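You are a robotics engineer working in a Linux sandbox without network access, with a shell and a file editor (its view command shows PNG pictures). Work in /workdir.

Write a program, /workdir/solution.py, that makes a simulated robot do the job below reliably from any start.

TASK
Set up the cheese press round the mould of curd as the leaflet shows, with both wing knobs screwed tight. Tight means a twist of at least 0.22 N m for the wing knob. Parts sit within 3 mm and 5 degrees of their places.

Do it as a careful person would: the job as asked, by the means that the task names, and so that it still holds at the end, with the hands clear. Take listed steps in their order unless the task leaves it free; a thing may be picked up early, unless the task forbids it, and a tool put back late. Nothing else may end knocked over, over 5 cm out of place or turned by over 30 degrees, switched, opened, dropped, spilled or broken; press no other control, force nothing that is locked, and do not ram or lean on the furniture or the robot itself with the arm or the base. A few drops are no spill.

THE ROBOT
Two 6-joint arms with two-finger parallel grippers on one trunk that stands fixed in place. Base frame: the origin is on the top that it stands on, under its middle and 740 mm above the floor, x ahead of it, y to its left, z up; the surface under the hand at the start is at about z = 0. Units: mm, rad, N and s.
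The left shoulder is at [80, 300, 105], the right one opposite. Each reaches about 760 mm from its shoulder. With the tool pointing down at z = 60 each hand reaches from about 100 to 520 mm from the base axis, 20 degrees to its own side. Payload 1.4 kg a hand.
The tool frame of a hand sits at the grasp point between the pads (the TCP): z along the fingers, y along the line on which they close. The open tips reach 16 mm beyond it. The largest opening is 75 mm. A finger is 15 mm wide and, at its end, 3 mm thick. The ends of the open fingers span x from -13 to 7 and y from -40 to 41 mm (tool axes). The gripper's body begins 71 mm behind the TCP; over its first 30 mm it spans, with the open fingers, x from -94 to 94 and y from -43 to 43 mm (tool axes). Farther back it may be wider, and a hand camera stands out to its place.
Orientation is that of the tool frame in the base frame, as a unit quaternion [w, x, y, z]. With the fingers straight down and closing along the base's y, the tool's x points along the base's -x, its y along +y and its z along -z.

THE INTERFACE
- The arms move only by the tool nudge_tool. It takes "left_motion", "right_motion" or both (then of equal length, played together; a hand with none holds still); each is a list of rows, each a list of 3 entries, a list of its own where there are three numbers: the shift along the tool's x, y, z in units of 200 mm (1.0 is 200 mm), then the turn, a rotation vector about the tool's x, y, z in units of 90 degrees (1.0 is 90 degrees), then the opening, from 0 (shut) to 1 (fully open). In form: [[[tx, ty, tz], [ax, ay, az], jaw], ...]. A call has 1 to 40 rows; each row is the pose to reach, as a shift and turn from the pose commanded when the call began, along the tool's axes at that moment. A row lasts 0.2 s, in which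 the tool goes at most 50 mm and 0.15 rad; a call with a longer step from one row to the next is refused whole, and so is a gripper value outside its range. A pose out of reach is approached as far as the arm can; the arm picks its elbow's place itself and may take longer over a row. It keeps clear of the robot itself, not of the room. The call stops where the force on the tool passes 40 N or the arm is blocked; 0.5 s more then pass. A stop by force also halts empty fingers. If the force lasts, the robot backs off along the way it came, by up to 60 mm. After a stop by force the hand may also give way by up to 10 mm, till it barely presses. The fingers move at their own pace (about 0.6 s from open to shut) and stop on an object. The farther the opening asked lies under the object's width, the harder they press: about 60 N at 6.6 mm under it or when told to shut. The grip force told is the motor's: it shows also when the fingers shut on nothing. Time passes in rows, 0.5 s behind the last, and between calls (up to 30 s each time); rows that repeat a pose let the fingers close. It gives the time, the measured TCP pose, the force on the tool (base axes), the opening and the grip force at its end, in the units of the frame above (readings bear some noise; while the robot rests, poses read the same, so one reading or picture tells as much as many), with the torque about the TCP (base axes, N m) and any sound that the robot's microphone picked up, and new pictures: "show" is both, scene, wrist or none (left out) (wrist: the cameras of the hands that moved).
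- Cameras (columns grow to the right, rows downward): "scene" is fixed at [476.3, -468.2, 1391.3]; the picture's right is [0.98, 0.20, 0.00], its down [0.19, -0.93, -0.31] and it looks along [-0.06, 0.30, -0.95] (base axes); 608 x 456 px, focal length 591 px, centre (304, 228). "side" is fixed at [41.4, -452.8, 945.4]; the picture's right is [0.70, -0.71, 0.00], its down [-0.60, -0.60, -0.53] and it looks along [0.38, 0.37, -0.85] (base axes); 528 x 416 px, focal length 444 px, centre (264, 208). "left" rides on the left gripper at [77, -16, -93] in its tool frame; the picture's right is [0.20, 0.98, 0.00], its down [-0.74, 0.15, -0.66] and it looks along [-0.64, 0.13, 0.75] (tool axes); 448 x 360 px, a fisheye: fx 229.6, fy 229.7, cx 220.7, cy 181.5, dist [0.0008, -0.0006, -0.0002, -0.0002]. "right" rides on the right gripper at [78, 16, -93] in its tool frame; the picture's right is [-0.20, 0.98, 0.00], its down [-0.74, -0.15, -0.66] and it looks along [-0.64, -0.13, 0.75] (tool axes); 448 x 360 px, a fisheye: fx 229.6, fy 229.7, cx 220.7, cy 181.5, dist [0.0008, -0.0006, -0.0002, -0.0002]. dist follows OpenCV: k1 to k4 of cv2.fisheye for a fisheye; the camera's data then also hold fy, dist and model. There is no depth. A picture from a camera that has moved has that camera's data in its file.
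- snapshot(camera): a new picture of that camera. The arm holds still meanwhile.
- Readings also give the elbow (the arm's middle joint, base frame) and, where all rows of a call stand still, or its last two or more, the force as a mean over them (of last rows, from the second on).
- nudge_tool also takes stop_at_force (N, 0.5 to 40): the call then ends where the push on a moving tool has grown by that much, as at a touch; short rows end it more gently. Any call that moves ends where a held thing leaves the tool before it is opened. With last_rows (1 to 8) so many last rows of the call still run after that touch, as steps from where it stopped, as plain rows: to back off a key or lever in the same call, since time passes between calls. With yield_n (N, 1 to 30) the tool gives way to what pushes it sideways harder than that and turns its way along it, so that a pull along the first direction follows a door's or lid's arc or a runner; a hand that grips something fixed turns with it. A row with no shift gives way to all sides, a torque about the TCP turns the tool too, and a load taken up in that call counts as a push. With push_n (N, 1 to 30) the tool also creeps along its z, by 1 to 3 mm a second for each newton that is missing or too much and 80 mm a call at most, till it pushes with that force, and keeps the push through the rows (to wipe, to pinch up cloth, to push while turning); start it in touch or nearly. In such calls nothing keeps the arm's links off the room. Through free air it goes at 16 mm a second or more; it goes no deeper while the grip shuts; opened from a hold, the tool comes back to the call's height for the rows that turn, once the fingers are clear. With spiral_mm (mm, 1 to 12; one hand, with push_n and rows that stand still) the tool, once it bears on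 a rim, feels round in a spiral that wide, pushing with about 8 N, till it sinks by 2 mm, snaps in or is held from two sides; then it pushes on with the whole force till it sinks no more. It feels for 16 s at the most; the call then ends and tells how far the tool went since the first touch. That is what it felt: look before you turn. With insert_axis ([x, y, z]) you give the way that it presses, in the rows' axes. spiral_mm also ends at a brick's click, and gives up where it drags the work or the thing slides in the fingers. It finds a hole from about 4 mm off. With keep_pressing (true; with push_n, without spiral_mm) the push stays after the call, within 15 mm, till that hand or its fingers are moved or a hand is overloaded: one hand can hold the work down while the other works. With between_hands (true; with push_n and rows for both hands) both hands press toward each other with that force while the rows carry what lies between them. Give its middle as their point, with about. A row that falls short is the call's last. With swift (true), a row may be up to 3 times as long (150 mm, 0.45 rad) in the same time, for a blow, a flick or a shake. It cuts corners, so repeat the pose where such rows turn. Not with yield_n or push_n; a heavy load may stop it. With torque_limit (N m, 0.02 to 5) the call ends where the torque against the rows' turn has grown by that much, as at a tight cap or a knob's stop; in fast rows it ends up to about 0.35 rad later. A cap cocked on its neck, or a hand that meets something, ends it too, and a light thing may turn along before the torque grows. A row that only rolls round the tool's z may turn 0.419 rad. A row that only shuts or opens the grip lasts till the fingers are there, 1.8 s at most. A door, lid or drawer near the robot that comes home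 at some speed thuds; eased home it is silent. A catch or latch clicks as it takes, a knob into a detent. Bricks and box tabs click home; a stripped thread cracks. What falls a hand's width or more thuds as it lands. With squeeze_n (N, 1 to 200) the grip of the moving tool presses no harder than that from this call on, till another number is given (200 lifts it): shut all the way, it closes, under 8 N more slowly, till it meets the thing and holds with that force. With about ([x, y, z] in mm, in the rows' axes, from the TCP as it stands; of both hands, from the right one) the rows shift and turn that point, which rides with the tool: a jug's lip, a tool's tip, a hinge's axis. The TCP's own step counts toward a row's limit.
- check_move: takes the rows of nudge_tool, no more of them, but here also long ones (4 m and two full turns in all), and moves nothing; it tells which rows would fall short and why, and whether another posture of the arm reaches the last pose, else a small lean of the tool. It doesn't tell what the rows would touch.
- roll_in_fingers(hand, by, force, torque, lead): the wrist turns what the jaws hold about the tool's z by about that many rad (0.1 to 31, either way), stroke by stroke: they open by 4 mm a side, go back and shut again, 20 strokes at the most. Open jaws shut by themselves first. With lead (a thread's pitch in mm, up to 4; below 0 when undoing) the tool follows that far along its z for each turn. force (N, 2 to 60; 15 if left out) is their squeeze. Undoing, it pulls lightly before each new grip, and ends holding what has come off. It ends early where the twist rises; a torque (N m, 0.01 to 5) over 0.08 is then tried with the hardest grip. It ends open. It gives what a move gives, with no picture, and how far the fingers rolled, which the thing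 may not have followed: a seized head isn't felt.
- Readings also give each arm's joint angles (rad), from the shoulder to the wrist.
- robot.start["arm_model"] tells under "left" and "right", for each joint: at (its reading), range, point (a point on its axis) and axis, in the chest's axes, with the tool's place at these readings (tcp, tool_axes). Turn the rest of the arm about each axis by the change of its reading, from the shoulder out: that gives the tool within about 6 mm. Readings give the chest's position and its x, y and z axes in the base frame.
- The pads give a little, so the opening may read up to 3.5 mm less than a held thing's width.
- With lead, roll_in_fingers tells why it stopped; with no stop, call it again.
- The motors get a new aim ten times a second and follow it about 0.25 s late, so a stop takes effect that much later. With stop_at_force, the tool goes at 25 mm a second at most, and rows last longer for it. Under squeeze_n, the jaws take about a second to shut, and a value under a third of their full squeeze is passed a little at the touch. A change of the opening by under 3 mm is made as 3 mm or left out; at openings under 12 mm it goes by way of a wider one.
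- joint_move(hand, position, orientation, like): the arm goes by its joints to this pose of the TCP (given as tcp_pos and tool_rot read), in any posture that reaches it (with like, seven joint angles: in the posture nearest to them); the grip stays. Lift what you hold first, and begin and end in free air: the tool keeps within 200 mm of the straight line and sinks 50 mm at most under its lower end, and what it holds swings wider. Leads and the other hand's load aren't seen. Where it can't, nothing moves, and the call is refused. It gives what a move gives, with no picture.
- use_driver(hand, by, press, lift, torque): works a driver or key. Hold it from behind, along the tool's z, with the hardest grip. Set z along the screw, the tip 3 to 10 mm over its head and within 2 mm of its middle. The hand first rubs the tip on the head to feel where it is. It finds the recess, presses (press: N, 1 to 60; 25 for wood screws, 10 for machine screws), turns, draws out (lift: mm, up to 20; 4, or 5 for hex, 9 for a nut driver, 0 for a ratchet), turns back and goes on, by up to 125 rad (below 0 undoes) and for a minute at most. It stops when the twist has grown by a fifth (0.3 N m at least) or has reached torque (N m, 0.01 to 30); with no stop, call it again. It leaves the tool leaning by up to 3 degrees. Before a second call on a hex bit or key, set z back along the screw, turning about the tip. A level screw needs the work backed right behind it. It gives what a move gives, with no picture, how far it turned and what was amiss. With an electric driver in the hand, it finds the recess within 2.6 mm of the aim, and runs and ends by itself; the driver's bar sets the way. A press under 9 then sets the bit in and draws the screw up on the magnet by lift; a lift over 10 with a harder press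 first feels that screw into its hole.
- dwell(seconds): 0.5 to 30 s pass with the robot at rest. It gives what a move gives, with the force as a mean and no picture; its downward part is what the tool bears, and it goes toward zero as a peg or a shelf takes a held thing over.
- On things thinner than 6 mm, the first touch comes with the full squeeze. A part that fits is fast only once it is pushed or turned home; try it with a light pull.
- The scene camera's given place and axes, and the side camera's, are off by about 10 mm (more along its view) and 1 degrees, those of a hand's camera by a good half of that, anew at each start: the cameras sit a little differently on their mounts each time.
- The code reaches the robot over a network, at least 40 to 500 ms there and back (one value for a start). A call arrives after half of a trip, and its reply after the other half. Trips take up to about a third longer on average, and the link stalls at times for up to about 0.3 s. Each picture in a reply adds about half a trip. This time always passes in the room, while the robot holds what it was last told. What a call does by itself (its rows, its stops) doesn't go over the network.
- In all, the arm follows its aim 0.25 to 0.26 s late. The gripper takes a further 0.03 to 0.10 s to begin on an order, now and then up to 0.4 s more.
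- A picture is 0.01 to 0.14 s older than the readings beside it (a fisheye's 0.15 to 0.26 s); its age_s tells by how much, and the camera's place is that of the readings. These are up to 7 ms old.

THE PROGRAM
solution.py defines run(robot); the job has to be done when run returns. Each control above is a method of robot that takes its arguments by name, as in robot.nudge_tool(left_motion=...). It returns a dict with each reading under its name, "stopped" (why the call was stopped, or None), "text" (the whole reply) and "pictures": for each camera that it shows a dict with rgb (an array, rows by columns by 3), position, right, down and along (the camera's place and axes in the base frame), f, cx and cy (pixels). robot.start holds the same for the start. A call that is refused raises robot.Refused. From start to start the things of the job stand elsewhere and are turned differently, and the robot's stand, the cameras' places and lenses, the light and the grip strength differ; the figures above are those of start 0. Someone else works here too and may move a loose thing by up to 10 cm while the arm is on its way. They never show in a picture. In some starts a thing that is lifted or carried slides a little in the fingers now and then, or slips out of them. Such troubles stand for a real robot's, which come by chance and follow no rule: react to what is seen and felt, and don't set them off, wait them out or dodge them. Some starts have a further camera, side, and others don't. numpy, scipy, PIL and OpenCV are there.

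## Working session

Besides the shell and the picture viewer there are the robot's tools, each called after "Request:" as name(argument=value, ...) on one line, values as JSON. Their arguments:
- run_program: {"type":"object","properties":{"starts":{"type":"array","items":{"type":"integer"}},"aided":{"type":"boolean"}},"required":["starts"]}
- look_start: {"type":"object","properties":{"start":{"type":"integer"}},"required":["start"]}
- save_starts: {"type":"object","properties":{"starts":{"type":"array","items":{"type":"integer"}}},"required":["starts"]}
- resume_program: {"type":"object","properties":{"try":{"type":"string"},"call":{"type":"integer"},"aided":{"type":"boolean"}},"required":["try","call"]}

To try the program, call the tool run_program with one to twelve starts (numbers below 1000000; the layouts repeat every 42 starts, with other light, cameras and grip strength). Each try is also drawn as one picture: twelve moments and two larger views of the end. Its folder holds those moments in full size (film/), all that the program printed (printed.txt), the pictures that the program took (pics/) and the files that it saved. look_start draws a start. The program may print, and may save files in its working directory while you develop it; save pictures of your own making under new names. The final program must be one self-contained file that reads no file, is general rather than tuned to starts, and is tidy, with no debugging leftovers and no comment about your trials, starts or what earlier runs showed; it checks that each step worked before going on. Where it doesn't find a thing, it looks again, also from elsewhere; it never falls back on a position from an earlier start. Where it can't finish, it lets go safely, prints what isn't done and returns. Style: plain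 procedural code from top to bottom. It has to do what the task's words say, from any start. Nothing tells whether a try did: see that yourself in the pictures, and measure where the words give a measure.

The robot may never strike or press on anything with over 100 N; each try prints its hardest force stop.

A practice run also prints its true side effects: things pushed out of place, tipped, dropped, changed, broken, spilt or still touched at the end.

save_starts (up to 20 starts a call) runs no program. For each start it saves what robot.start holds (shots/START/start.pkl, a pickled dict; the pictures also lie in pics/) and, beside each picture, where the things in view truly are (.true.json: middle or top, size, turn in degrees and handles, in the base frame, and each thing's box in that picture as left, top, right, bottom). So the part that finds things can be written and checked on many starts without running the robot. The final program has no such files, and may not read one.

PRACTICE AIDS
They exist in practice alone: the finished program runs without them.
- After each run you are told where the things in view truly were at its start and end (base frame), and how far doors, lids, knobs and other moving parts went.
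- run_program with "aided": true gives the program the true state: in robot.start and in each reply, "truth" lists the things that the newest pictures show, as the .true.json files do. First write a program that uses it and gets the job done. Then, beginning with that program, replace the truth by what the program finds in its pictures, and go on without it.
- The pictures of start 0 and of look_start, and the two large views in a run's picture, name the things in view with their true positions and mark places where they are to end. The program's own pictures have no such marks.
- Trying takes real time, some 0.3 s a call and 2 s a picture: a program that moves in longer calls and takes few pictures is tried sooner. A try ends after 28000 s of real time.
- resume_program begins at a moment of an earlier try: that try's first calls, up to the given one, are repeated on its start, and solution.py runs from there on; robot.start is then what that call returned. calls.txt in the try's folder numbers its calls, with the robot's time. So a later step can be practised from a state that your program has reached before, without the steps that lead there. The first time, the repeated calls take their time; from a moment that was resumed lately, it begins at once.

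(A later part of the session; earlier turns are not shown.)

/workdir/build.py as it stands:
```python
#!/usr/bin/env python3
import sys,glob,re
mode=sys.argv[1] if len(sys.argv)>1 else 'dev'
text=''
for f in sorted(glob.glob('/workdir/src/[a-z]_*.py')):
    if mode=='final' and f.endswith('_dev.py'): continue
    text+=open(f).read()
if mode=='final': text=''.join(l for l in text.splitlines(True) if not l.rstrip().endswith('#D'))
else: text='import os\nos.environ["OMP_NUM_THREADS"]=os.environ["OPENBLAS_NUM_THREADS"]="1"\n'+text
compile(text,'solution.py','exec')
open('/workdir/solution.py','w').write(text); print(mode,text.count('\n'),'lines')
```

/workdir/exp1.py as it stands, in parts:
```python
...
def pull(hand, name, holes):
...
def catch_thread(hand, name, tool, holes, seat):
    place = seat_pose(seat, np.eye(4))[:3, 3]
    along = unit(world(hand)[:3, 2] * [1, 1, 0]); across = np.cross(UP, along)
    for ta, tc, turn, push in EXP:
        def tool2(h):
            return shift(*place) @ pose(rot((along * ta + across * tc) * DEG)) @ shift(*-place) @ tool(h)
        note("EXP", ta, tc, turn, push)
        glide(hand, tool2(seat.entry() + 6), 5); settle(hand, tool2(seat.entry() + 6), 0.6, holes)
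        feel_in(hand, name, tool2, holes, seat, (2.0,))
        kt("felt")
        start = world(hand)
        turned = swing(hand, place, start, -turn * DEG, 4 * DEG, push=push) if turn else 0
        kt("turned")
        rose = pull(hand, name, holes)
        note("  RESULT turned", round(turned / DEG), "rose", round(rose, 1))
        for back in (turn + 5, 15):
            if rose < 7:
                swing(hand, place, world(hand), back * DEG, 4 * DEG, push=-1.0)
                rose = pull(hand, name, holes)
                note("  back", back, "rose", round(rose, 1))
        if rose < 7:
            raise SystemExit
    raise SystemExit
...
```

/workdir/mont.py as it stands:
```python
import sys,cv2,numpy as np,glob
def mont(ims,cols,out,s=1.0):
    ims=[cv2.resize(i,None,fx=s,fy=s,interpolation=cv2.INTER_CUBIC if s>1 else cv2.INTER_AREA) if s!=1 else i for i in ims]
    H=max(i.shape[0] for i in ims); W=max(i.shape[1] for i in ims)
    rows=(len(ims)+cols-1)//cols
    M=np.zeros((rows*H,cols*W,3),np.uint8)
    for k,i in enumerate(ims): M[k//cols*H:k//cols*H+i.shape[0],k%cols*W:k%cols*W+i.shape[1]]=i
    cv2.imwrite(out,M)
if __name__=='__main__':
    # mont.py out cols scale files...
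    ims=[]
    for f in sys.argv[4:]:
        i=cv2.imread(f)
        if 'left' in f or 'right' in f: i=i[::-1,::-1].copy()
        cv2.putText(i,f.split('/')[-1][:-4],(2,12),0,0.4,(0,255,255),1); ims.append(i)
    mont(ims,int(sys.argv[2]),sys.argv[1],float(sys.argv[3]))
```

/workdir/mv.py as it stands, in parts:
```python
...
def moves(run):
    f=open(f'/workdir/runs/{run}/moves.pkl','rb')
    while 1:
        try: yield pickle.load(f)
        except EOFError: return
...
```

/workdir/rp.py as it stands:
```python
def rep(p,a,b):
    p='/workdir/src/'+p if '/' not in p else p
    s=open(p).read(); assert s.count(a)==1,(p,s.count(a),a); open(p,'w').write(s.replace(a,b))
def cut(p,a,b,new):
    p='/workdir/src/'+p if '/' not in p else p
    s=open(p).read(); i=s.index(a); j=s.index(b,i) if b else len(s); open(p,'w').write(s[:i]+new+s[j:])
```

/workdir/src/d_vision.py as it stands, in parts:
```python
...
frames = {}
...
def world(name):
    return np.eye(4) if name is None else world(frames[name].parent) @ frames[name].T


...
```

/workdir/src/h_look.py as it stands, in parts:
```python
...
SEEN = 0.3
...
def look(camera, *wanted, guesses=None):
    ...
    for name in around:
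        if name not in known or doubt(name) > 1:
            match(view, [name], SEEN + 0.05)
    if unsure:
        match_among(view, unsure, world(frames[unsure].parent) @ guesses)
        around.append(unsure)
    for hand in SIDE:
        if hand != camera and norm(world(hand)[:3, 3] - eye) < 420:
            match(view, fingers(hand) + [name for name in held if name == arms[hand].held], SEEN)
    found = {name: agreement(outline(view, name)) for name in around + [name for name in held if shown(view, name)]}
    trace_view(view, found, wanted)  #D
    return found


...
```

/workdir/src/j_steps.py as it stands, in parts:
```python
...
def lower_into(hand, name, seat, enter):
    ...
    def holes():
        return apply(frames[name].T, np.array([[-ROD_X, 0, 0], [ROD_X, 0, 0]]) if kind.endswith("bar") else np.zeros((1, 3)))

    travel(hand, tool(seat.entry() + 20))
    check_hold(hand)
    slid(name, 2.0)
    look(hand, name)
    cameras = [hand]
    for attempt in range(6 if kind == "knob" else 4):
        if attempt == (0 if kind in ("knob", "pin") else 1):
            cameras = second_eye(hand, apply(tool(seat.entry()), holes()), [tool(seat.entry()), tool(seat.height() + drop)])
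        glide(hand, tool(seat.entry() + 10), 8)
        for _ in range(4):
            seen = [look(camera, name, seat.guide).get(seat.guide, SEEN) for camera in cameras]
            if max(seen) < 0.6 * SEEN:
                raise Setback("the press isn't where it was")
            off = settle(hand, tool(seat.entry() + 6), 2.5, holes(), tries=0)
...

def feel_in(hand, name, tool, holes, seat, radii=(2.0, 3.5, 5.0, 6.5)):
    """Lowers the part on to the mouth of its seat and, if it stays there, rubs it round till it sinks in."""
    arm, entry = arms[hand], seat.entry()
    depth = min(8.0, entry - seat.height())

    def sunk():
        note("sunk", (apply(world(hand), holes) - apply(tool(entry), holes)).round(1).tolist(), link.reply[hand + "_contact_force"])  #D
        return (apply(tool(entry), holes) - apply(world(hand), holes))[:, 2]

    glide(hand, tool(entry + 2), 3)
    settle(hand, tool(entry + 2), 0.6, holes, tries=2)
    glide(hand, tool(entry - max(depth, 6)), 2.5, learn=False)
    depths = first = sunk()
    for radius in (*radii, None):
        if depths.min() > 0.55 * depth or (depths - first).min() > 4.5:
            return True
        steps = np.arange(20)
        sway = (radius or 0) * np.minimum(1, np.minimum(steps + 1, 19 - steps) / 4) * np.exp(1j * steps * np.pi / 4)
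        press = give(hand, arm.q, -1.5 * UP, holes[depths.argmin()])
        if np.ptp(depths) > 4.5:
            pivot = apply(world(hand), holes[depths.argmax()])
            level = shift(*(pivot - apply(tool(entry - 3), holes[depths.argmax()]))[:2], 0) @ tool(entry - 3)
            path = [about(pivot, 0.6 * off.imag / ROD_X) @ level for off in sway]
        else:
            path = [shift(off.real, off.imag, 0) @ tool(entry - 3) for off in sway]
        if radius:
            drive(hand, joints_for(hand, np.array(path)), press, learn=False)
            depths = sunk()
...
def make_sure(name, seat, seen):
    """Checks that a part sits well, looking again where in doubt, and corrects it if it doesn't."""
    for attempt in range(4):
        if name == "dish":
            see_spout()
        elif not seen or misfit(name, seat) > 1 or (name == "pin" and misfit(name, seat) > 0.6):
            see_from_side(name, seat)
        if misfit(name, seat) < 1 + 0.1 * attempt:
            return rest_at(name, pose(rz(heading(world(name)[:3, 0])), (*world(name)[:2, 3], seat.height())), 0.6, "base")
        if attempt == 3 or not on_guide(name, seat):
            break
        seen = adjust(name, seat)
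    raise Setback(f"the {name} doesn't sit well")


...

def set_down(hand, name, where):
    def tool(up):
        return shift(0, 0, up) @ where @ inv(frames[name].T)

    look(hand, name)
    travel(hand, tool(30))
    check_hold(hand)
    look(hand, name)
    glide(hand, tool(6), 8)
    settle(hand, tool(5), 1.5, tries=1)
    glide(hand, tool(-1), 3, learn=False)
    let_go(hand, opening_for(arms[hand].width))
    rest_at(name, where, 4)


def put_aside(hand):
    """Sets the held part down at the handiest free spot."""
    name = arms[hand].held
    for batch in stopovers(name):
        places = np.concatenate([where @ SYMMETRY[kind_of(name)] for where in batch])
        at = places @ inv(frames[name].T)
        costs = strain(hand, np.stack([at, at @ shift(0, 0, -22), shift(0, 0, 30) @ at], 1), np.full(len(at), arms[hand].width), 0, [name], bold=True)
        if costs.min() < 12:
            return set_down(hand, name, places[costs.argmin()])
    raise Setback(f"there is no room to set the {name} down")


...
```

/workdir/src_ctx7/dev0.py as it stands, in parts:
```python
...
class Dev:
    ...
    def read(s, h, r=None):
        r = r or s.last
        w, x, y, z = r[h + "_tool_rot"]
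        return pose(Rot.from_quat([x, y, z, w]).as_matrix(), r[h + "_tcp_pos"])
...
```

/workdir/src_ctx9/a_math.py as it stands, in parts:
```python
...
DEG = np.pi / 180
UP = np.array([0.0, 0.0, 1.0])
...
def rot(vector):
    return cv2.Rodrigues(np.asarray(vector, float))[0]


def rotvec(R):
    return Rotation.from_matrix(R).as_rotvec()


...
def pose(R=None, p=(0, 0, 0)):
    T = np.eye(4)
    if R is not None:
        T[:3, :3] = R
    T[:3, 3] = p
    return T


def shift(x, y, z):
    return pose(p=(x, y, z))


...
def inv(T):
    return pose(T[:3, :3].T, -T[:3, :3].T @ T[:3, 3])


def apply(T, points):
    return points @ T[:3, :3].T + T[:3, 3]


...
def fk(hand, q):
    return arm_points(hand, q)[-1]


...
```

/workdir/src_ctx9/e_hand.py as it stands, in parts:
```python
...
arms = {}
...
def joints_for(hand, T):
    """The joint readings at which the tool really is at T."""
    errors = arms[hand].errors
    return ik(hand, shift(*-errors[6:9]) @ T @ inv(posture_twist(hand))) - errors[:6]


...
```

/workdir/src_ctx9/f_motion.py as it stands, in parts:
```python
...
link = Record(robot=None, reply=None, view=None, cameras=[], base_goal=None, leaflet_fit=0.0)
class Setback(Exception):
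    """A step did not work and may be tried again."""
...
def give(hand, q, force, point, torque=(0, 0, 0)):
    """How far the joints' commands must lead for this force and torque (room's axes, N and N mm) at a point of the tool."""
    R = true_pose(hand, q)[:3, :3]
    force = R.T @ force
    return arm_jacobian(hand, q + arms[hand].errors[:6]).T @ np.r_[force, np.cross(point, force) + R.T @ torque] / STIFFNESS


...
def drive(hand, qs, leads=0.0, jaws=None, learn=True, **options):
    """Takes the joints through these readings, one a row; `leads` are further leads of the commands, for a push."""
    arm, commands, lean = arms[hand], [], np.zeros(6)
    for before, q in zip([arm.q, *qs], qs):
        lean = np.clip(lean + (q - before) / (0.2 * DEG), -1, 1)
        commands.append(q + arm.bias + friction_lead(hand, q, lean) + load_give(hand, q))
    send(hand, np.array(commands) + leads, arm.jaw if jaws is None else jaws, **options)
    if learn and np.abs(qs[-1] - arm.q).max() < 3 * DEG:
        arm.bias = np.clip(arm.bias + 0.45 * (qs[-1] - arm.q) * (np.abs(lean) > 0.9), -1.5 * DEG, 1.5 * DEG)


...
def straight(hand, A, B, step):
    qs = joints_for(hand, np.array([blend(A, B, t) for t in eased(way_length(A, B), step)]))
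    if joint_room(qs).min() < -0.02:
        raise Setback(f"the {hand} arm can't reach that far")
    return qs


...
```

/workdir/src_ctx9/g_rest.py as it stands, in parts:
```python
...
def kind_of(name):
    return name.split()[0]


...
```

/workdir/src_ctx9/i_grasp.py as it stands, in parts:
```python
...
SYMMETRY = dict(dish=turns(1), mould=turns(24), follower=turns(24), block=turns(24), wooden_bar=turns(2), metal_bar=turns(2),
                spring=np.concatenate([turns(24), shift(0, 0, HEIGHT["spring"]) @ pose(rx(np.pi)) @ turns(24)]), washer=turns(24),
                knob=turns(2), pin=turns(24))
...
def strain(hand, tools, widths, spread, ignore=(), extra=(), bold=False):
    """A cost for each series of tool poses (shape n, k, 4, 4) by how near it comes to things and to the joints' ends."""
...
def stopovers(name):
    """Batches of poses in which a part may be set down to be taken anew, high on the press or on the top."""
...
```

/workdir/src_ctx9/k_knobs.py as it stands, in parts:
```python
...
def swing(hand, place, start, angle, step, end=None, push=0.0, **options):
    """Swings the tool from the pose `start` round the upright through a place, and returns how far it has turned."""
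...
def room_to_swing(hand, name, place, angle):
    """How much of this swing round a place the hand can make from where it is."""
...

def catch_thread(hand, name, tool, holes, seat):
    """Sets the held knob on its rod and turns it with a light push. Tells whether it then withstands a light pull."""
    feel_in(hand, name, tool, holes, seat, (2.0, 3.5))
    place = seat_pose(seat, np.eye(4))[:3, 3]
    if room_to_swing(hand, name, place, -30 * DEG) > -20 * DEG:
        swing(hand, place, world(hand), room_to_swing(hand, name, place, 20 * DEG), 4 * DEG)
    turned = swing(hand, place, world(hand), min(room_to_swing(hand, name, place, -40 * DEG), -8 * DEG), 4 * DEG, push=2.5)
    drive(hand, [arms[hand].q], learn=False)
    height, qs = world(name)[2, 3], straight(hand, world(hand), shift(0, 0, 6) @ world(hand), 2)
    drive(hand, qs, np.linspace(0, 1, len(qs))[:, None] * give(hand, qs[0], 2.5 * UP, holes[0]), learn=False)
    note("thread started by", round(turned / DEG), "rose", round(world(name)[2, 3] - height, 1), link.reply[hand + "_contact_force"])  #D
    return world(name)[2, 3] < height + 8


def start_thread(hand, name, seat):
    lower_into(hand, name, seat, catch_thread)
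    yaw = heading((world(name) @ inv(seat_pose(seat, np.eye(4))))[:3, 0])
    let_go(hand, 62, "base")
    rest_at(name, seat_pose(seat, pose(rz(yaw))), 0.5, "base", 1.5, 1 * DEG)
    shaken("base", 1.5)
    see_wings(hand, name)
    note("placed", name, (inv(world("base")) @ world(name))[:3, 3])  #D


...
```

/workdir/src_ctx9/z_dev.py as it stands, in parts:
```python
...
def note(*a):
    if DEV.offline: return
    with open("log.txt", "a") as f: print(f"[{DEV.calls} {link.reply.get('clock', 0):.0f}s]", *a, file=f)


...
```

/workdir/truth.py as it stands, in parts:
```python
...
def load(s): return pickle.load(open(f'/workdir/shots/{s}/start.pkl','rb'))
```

```bash
cd /workdir && cat mv.py; cat > /tmp/t6.py <<'EOF'
from dev import *
f=open(f'runs/{sys.argv[1]}/moves.pkl','rb'); a,b=map(int,sys.argv[2:4]); T0=None
while True:
    try: m=pickle.load(f)
    except EOFError: break
    if a<=m['call']<=b:
        T=fk(m['hand'],m['q']); C=fk(m['hand'],m['rows'][-1])
        if T0 is None: T0=T
        print(m['call'],len(m['rows']),(T-T0)[:3,3].round(1),(rotvec(T[:3,:3]@T0[:3,:3].T)/DEG).round(1),'cmd',(C-T0)[:3,3].round(1),(rotvec(C[:3,:3]@T0[:3,:3].T)/DEG).round(1),m['force'],m['torque'])
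EOF
./py /tmp/t6.py 046_start12 453 490
```

```text
from dev import *
def moves(run):
    f=open(f'/workdir/runs/{run}/moves.pkl','rb')
    while 1:
        try: yield pickle.load(f)
        except EOFError: return
if __name__=='__main__':
    a,b=map(int,sys.argv[2].split('-'))
    for m in moves(sys.argv[1]):
        if a<=m['call']<=b:
            h=m['hand']; A,B,C=fk(h,m['q0']),fk(h,m['q']),fk(h,m['rows'][-1])
            print(m['call'],h[0],len(m['rows']),'moved',(B-A)[:3,3].round(1),'turn',(rotvec(B[:3,:3]@A[:3,:3].T)/DEG).round(1),'cmd-q',((m['rows'][-1]-m['q'])/DEG).round(1),'F',m['force'],'T',m['torque'],m['stopped'] or '')
453 2 [0. 0. 0.] [0. 0. 0.] cmd [  0.1  -1.2 -14.4] [-1.3  1.6 -0.2] [0.0, 0.3, 1.1] [-0.01, -0.03, -0.01]
454 2 [ 0.4 -0.5  4.3] [ 0.5 -0.7  0.1] cmd [-3.3 -4.3 21.2] [ 2.  -2.2  0.1] [2.3, 3.3, 0.8] [-0.06, 0.03, -0.02]
455 6 [-0.3  0.4 -1. ] [ 0.8 -1.   0.1] cmd [  1.8   1.6 -23. ] [-0.   0.4 -0.2] [0.3, -0.6, 1.8] [-0.02, 0.01, 0.0]
456 20 [ 0.1 -0.7 -3.5] [ 0.2  0.3 -0.2] cmd [ -3.3  -2.7 -23.7] [-2.1  2.5 -0.1] [-1.1, -1.7, 2.9] [0.25, -0.02, 0.05]
458 8 [-2.9  2.9 -6.7] [  1.    1.8 -25. ] cmd [ -3.3   5.7 -45.1] [ -5.1   3.8 -25.6] [-1.2, -3.2, 1.5] [0.1, 0.02, 0.07]
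460 2 [-2.5  2.2 -4. ] [  1.4   1.7 -25.2] cmd [-3.2  2.2 -0. ] [  1.6   1.5 -25.1] [1.3, 1.0, 0.2] [0.03, 0.01, 0.06]
461 3 [-2.1  1.3 -2. ] [  1.3   1.7 -25.2] cmd [-5.  -1.2 38.8] [  5.6  -0.4 -25.1] [2.6, 0.9, -4.0] [0.19, -0.18, 0.03]
462 1 [-2.3  1.5 -3.7] [  1.3   2.  -25.2] cmd [-2.4  0.5  4.6] [  2.    1.4 -25.2] [0.0, 0.3, -1.1] [0.02, -0.01, 0.04]
463 10 [ 3.1 -3.3  0.3] [0.4 0.2 4.5] cmd [ 3.  -3.9 27.9] [ 3.  -2.3  5.1] [-1.0, -0.7, -1.0] [-0.03, -0.02, 0.0]
464 1 [ 2.6 -2.8 -0.2] [0.3 0.3 4.6] cmd [ 2.8 -3.9  7.2] [ 0.9 -0.4  4.4] [-0.4, 0.4, -0.6] [0.01, 0.02, -0.01]
465 3 [ 3.7 -2.4 11.7] [ 1.1 -0.7  4.7] cmd [-0.8 -6.2 48.4] [ 3.6 -3.8  4.5] [0.5, -0.4, -1.9] [0.0, -0.03, 0.02]
466 1 [ 3.6 -2.2 10.7] [ 1.  -0.7  4.5] cmd [ 3.3 -3.1 18.6] [ 1.6 -1.3  4.6] [-0.3, 0.1, 0.1] [-0.02, 0.01, -0.01]
467 7 [-0.5 -0.2  3.7] [-0.2 -0.2  0. ] cmd [-8.  -3.6 16. ] [-0.4 -1.  -0.4] [3.2, 1.8, -0.1] [0.02, -0.03, 0.07]
468 2 [-0.2 -0.4  3.7] [-0.1 -0.3 -0.2] cmd [-5.1 -1.7 16.5] [ 1.3 -1.7 -0.4] [2.5, 1.2, -0.3] [-0.02, 0.07, 0.01]
469 2 [-0.3 -0.4  3.9] [-0.1 -0.3 -0.2] cmd [-6.8 -0.9 20.2] [ 1.2 -1.7  0.4] [2.5, 1.6, 0.7] [-0.02, 0.03, -0.02]
470 2 [-0.4 -0.3  3.9] [-0.1 -0.3 -0. ] cmd [-6.2 -0.5 18.5] [ 1.2 -1.7  0.4] [1.8, 2.3, 0.3] [-0.02, 0.03, -0.03]
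471 3 [-0.6 -0.5  1.1] [ 0.1 -0.4 -0.1] cmd [-2.8  1.3 -3. ] [ 0.3 -0.7 -0.1] [2.0, 0.2, 0.4] [-0.04, 0.0, 0.0]
472 2 [-0.7 -0.5  1.4] [ 0.1 -0.4 -0.1] cmd [-3.7  1.   2.7] [ 0.1 -0.6  0.2] [0.2, -0.2, -1.0] [0.0, -0.05, -0.03]
473 2 [-0.8 -0.4  1.2] [ 0.1 -0.4 -0.1] cmd [-3.2  1.4  0.3] [ 0.1 -0.6  0.2] [-0.2, 0.7, -0.7] [-0.02, 0.02, -0.01]
474 6 [-0.2 -0.4 -3.9] [ 0.6 -0.5 -0.4] cmd [ -0.9   3.3 -25.2] [-0.6  0.2  0.2] [-2.5, -1.3, 1.1] [-0.07, 0.21, 0.0]
477 1 [ 0.4 -1.4 -2.9] [ 0.8 -0.6 -0.5] cmd [-0.9 -0.9  2.1] [ 1.1 -1.  -0.5] [-1.5, -1.3, -0.4] [0.04, 0.06, -0.02]
478 3 [ 1.1 -2.3 -0.6] [ 0.7 -0.5 -0.7] cmd [-3.6 -5.  46.4] [ 4.4 -4.3 -0.6] [-2.2, -1.2, -3.3] [0.19, -0.12, 0.0]
479 1 [ 1.6 -2.7 -2.2] [ 0.7 -0.3 -0.7] cmd [ 0.3 -2.9  5.4] [ 1.2 -1.  -0.8] [0.9, 0.7, -0.6] [0.12, -0.04, 0.01]
480 5 [ 3.1 -3.7 -2.9] [ 0.7 -0.3  2.2] cmd [ 6.9 -1.9  6.9] [ 2.1 -1.4  4.6] [-4.8, 0.1, -1.5] [-0.07, -0.08, -0.85]
481 1 [ 2.7 -3.5 -2.6] [ 0.6 -0.2  2.2] cmd [ 2.4 -4.2  3.1] [ 1.1 -0.8  2.1] [-1.5, 0.2, -0.1] [-0.07, -0.04, -0.34]
482 3 [ 2.5 -3.7 -0.7] [ 0.6 -0.2  2. ] cmd [-1.3 -7.  46.3] [ 4.1 -4.1  2.1] [-0.8, -0.5, -4.2] [0.05, -0.26, -0.2]
483 1 [ 2.3 -3.6 -2.2] [ 0.4 -0.1  2. ] cmd [ 1.8 -4.2  5.3] [ 1.1 -0.7  1.9] [0.2, 0.7, -2.2] [0.07, -0.04, -0.05]
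484 6 [ 6.2 -6.1 -3.6] [-0.8  0.1 15.2] cmd [ 9.7 -3.6  0.8] [ 0.5 -0.7 17.2] [-8.1, -3.9, -1.6] [-0.16, -0.13, -0.8]
485 1 [ 6.  -5.8 -3. ] [-0.8 -0.  15.3] cmd [ 5.5 -6.5  2.3] [-0.4 -0.5 15.1] [-3.2, -2.2, -1.4] [-0.07, -0.18, -0.3]
486 3 [ 5.4 -5.8 -0.8] [-1.  -0.1 15.3] cmd [ 2.3 -8.5 42.9] [ 1.6 -4.3 15.2] [1.0, 1.6, -3.8] [0.1, -0.18, 0.0]
487 1 [ 6.  -5.1  2.7] [-0.7 -0.4 15.3] cmd [ 4.7 -6.2  5.1] [-0.6 -0.6 15.2] [0.5, 0.7, 0.7] [-0.01, -0.04, 0.0]
```

```bash
cd /workdir && python3 - <<'EOF'
s=open('exp1.py').read()
s=s.replace("for back in (turn + 5, 15):","for back in (turn + 3, 3, 3, 3):").replace("push=-1.0","push=-1.5")
import re
s=re.sub(r"EXP = .*","EXP = [(0, 3, 20, 2.5), (0, -3, 20, 2.5), (3, 0, 20, 2.5), (0, 6, 20, 2.5), (0, -6, 20, 2.5), (-5, 0, 20, 2.5), (0, 9, 20, 2.5), (0, 4.5, 20, 2.5), (0, -4.5, 20, 2.5), (0, 0, 20, 0.5)]",s)
open('exp1.py','w').write(s)
EOF
./build.py dev; cat exp1.py >> solution.py
```

```text
dev 2819 lines
```

Request:
resume_program(try="044_start12", call=408, aided=true)

```text
start 12: the program ran to its end; ended at 966 s after 201 calls; force stops 0; side effects: cp knob is still touched; picture: runs/047_start12/film.png
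truly, at the start (base frame, mm): cheese press base middle [486.0, 205.0, 112.0], turned -2.0 degrees; whey dish middle [220.0, 426.0, 11.0], turned 129.0 degrees; curd mould middle [230.0, -63.0, 36.0], turned 139.0 degrees; follower disc middle [427.0, -197.0, 23.0], turned -91.0 degrees; pusher block middle [318.0, -194.0, 13.0], turned -5.0 degrees; wooden pressing bar middle [204.0, 165.0, 24.0], turned -69.0 degrees; gauge pin middle [504.0, 356.0, 53.0], turned -86.0 degrees; press spring middle [289.0, 576.0, 19.0], turned -178.0 degrees; press spring middle [341.0, 405.0, 19.0], turned 13.0 degrees; metal cross bar middle [296.0, 150.0, 19.0], turned -77.0 degrees; nylon washer middle [439.0, 502.0, 23.0], turned -86.0 degrees; nylon washer middle [442.0, 453.0, 23.0], turned -86.0 degrees; wing knob middle [240.0, -226.0, 10.0], turned -21.0 degrees; wing knob middle [498.0, 54.0, 10.0], turned -100.0 degrees; peg board middle [471.0, 429.0, 18.0], turned -86.0 degrees; bar rest middle [264.0, 142.0, 7.0], turned -77.0 degrees
truly, at the end (base frame, mm): cheese press base middle [471.0, 189.0, 112.0], turned -23.0 degrees; whey dish middle [474.0, 195.0, 41.0], turned 156.0 degrees; curd mould middle [470.0, 188.0, 70.0], turned -162.0 degrees; follower disc middle [470.0, 188.0, 101.0], turned -10.0 degrees; pusher block middle [471.0, 189.0, 128.0], turned 91.0 degrees; wooden pressing bar middle [471.0, 189.0, 150.0], turned -23.0 degrees; gauge pin middle [504.0, 356.0, 53.0], turned -86.0 degrees; press spring middle [383.0, 226.0, 179.0], turned 129.0 degrees; press spring middle [558.0, 151.0, 179.0], turned 33.0 degrees; metal cross bar middle [471.0, 188.0, 203.0], turned -23.0 degrees; nylon washer middle [383.0, 226.0, 210.0], turned -134.0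 degrees; nylon washer middle [558.0, 152.0, 210.0], turned -76.0 degrees; wing knob middle [240.0, -226.0, 10.0], turned -21.0 degrees; wing knob middle [559.0, 153.0, 241.0], turned 104.0 degrees; peg board middle [471.0, 429.0, 18.0], turned -86.0 degrees; bar rest middle [265.0, 142.0, 7.0], turned -77.0 degrees
resumed /workdir/runs/044_start12/ck/408.pkl 0.017757220109076297
```

```bash
cd /workdir; W=200 ./lg 047_start12 EXP | head -120
```

```text
[452 EXP 0 3 20 2.5
[459 sunk [[1, -0, -1.3]] [-3.6, -3.9, 3.1]
[460 T felt [([558, 152, 232], [220, 244], 126, 0)] mine [ 1. 0.1 -0.9] 2.1 [-3.6, -3.9, 3.1] 
[462 T turned [([558, 152, 232], [220, 244], 106, 0)] mine [ 0.1 0.6 -2.2] 2.6 [-2.1, -3.1, 2.3] 
[465 RESULT turned -20 rose 1.7
[469 back 23 rose 8.7
[469 EXP 0 -3 20 2.5
[477 sunk [[2.6, -1.5, 0.8]] [0.6, -0.4, 1.5]
[478 sunk [[0.9, -0.1, 0.7]] [2.7, 2.3, 2.2]
[479 T felt [([558, 151, 233], [221, 246], 125, 4)] mine [ 0.8 -0.2 1. ] 3.3 [2.7, 2.3, 2.2] 
[481 T turned [([558, 152, 233], [221, 246], 105, 4)] mine [ 0.4 0.2 -0.7] 2.7 [-2.3, -3.5, 1.7] 
[484 RESULT turned -20 rose 5.1
[488 back 23 rose 8.8
[488 EXP 3 0 20 2.5
[496 sunk [[0.5, 0.2, 1]] [0.5, -0.2, 1.6]
[497 sunk [[0.6, -0.2, 0.5]] [2.9, 2.2, 2.3]
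[498 T felt [([558, 151, 233], [219, 247], 125, 4)] mine [ 0.7 -0.3 0.8] 3 [2.9, 2.2, 2.3] 
[500 T turned [([558, 151, 233], [219, 246], 105, 4)] mine [ 0.3 0.2 -0.7] 2.3 [-1.7, -3.1, 1.6] 
[503 RESULT turned -20 rose 3
[507 back 23 rose 8
[507 EXP 0 6 20 2.5
[515 sunk [[1.1, -0, 1.7]] [0.2, 0.5, 2]
[516 sunk [[0.5, -0.4, 0.8]] [2.2, 2, 1.9]
[517 T felt [([558, 152, 233], [220, 246], 124, 4)] mine [ 0.7 -0.3 1.1] 5.3 [2.2, 2, 1.9] 
[519 T turned [([558, 152, 233], [220, 246], 105, 4)] mine [-0.2 0.4 -0.4] 5.9 [-1.6, -2.3, 2.1] 
[522 RESULT turned -19 rose 7.9
[522 EXP 0 -6 20 2.5
[530 sunk [[-0.3, 1.4, 3.1]] [-0.8, -0.1, 1.8]
[531 sunk [[0.2, 0.4, 1.9]] [2.7, 1.7, 2]
[532 T felt [([556, 151, 235], [221, 248], 125, 8)] mine [0.1 0.2 2.2] 6.5 [2.7, 1.7, 2] 
[534 T turned [([557, 151, 235], [221, 248], 105, 8)] mine [0.2 0.5 0.8] 5.9 [-1.6, -2.4, 2.6] 
[537 RESULT turned -20 rose 14.3
[537 EXP -5 0 20 2.5
[545 sunk [[-0.2, 1.4, 2.7]] [0.5, 0.4, 2.3]
[546 sunk [[-2.1, 2.1, 2.7]] [1.6, 1.8, 2.6]
[547 T felt [([553, 155, 235], [221, 250], 125, 6)] mine [-2.2 2.2 3. ] 5 [1.6, 1.8, 2.6] 
[549 T turned [([555, 156, 235], [221, 250], 105, 6)] mine [-2.7 3.8 1.6] 5.4 [-1.2, -2.4, 2.6] 
[552 RESULT turned -19 rose 7.4
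[552 EXP 0 9 20 2.5
[560 sunk [[-0.1, 0.1, 5.5]] [2.6, 3.5, 1.3]
[561 sunk [[-2.4, 1.3, 3.7]] [2.8, 2, 3]
[562 T felt [([555, 155, 236], [222, 250], 125, 7)] mine [-2.1 1.6 4. ] 8.3 [2.8, 2, 3] 
[564 T turned [([556, 156, 236], [222, 250], 106, 7)] mine [-3.3 4.2 2.6] 8.6 [-2.4, -4, 0.5] 
[567 RESULT turned -19 rose 10.6
[567 EXP 0 4.5 20 2.5
[575 sunk [[0.5, 1.5, 3.1]] [1, 0.5, 1.7]
[576 sunk [[-0.5, 1.5, 3.3]] [2.6, 3.5, 2.9]
[577 T felt [([556, 155, 236], [223, 249], 125, 2)] mine [-0.4 1.6 3.6] 3.8 [2.6, 3.5, 2.9] 
[579 T turned [([556, 157, 236], [223, 249], 106, 2)] mine [-1.9 5.3 2. ] 4.3 [-1.1, -1.8, 1.1] 
[582 RESULT turned -19 rose 9.3
[582 EXP 0 -4.5 20 2.5
[587 sunk [[-0.1, 0.8, 3]] [0, -0.4, 1.2]
[588 sunk [[-1.5, 2, 3.1]] [2.5, 2.3, 2.7]
[589 T felt [([554, 153, 236], [223, 249], 125, 7)] mine [-1.6 1.9 3.4] 5.2 [2.5, 2.3, 2.7] 
[591 T turned [([557, 152, 234], [221, 247], 105, 7)] mine [-0.2 1.6 0.2] 4.4 [-2.7, -2.9, 2] 
[594 RESULT turned -20 rose 11.5
[594 EXP 0 0 20 0.5
[602 sunk [[-0.6, 2.1, 2.6]] [-0.3, -1.5, 1.1]
[603 sunk [[0, 1, 0.6]] [1.8, 1.7, 3]
[604 T felt [([558, 152, 233], [220, 246], 124, 3)] mine [0. 1. 0.9] 0.6 [1.8, 1.7, 3] 
[606 T turned [([558, 152, 233], [220, 246], 104, 3)] mine [-0.1 0.6 0.4] 0.5 [-2.7, -3.5, 0.2] 
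[609 RESULT turned -20 rose 9.5
```

```bash
cd /workdir && cat > /tmp/e8.py <<'EOF'
from rp import *
cut('k_knobs.py','def catch_thread(','def start_thread(','''def withstands_pull(hand, point):
    arm, start = arms[hand], world(hand)
    qs = straight(hand, start, shift(0, 0, 6) @ start, 2)
    drive(hand, [arm.q], learn=False)
    drive(hand, qs, np.linspace(0, 1, len(qs))[:, None] * give(hand, arm.q, 2.5 * UP, point), learn=False)
    note("rose", round((world(hand) - start)[2, 3], 1), link.reply[hand + "_contact_force"])  #D
    return (world(hand) - start)[2, 3] < 10


def catch_thread(hand, name, tool, holes, seat):
    """Sets the held knob on its rod, wobbles it, as the thread takes only when it stands true, and turns it with a light
    push. Tells whether it then withstands a light pull."""
    for radii, wobble in (((1.8,), 2.2 * DEG), ((2.5, 4.5), 4 * DEG)):
        feel_in(hand, name, tool, holes, seat, radii)
        place = apply(world(hand), holes[0])
        upright = shift(*-apply(tool(0), holes[0])) @ tool(0)
        path = np.array([pose(rot([lean.real, lean.imag, 0]), place - UP) @ upright for lean in circling(wobble)])
        drive(hand, joints_for(hand, path), give(hand, arms[hand].q, -2 * UP, holes[0]), learn=False)
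        swing(hand, place, world(hand), min(room_to_swing(hand, name, place, -40 * DEG), -8 * DEG), 4 * DEG, push=2.0)
        if withstands_pull(hand, holes[0]):
            return True
    return False


''')
rep('j_steps.py','''def feel_in(''','''def circling(radius):
    """A path, in complex numbers, that spirals out from zero, goes round and comes back."""
    steps = np.arange(20)
    return radius * np.minimum(1, np.minimum(steps + 1, 19 - steps) / 4) * np.exp(1j * steps * np.pi / 4)


def feel_in(''')
rep('j_steps.py','''        steps = np.arange(20)
        sway = (radius or 0) * np.minimum(1, np.minimum(steps + 1, 19 - steps) / 4) * np.exp(1j * steps * np.pi / 4)
        press = give(hand, arm.q, -1.5 * UP, holes[depths.argmin()])
''','''        sway, press = circling(radius or 0), give(hand, arm.q, -1.5 * UP, holes[depths.argmin()])
''')
rep('j_steps.py','depth = min(8.0, entry - seat.height())','depth = np.clip(entry - seat.height(), 6, 8)')
rep('j_steps.py','tool(entry - max(depth, 6))','tool(entry - depth)')
rep('j_steps.py','for attempt in range(6 if kind == "knob" else 4):','for attempt in range(4):')
rep('h_look.py','''[name for name in held if name == arms[hand].held], SEEN)''','''[name for name in held if name == arms[hand].held and kind_of(name) != "knob"], SEEN)''')
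rep('f_motion.py','''    arm, commands, lean = arms[hand], [], np.zeros(6)
''','''    arm, commands, lean = arms[hand], [], np.zeros(6)
    if np.isnan(qs).any():
        raise Setback(f"the {hand} arm can't reach that far")
''')
rep('j_steps.py','''def set_down(hand, name, where):
    def tool(up):
        return shift(0, 0, up) @ where @ inv(frames[name].T)
''','''def set_down(hand, name, where, drop=0):
    def tool(up):
        return shift(0, 0, drop + up) @ where @ inv(frames[name].T)
''')
cut('j_steps.py','''    for batch in stopovers(name):
        places = np.concatenate''','''    raise Setback(f"there is no room''','''    for drop, batch in itertools.product((0, 4, 8, 14, 22), stopovers(name)):
        places = np.concatenate([where @ SYMMETRY[kind_of(name)] for where in batch])
        at = shift(0, 0, drop) @ places @ inv(frames[name].T)
        costs = strain(hand, np.stack([at, at @ shift(0, 0, -22), shift(0, 0, 30) @ at], 1), np.full(len(at), arms[hand].width), 0, [name], bold=True)
        if costs.min() < 12:
            return set_down(hand, name, places[costs.argmin()], drop)
''')
EOF
./py /tmp/e8.py; ./build.py dev
```

```text
dev 2835 lines
```

Request:
resume_program(try="044_start12", call=408, aided=true)

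```text
start 12: the program ran to its end; ended at 2322 s after 1011 calls; force stops 0; side effects: none; picture: runs/048_start12/film.png
truly, at the start (base frame, mm): cheese press base middle [486.0, 205.0, 112.0], turned -2.0 degrees; whey dish middle [220.0, 426.0, 11.0], turned 129.0 degrees; curd mould middle [230.0, -63.0, 36.0], turned 139.0 degrees; follower disc middle [427.0, -197.0, 23.0], turned -91.0 degrees; pusher block middle [318.0, -194.0, 13.0], turned -5.0 degrees; wooden pressing bar middle [204.0, 165.0, 24.0], turned -69.0 degrees; gauge pin middle [504.0, 356.0, 53.0], turned -86.0 degrees; press spring middle [289.0, 576.0, 19.0], turned -178.0 degrees; press spring middle [341.0, 405.0, 19.0], turned 13.0 degrees; metal cross bar middle [296.0, 150.0, 19.0], turned -77.0 degrees; nylon washer middle [439.0, 502.0, 23.0], turned -86.0 degrees; nylon washer middle [442.0, 453.0, 23.0], turned -86.0 degrees; wing knob middle [240.0, -226.0, 10.0], turned -21.0 degrees; wing knob middle [498.0, 54.0, 10.0], turned -100.0 degrees; peg board middle [471.0, 429.0, 18.0], turned -86.0 degrees; bar rest middle [264.0, 142.0, 7.0], turned -77.0 degrees
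truly, at the end (base frame, mm): cheese press base middle [470.0, 185.0, 112.0], turned -28.0 degrees; whey dish middle [474.0, 190.0, 40.0], turned 152.0 degrees; curd mould middle [470.0, 184.0, 70.0], turned -167.0 degrees; follower disc middle [470.0, 184.0, 101.0], turned -14.0 degrees; pusher block middle [471.0, 184.0, 127.0], turned 87.0 degrees; wooden pressing bar middle [470.0, 184.0, 150.0], turned -28.0 degrees; gauge pin middle [470.0, 184.0, 202.0], turned -85.0 degrees; press spring middle [386.0, 228.0, 178.0], turned 125.0 degrees; press spring middle [554.0, 140.0, 179.0], turned 28.0 degrees; metal cross bar middle [469.0, 184.0, 202.0], turned -28.0 degrees; nylon washer middle [386.0, 228.0, 209.0], turned -144.0 degrees; nylon washer middle [554.0, 140.0, 210.0], turned -80.0 degrees; wing knob middle [386.0, 229.0, 224.0], turned -52.0 degrees; wing knob middle [554.0, 141.0, 225.0], turned 97.0 degrees; peg board middle [471.0, 429.0, 18.0], turned -86.0 degrees; bar rest middle [265.0, 142.0, 7.0], turned -77.0 degrees
resumed /workdir/runs/044_start12/ck/408.pkl 0.017757220109076297
fit knob 1: stopped in row 1 (left hand): the held thing left the tool; the commanded pose is now the measured one
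The press is set up.
```

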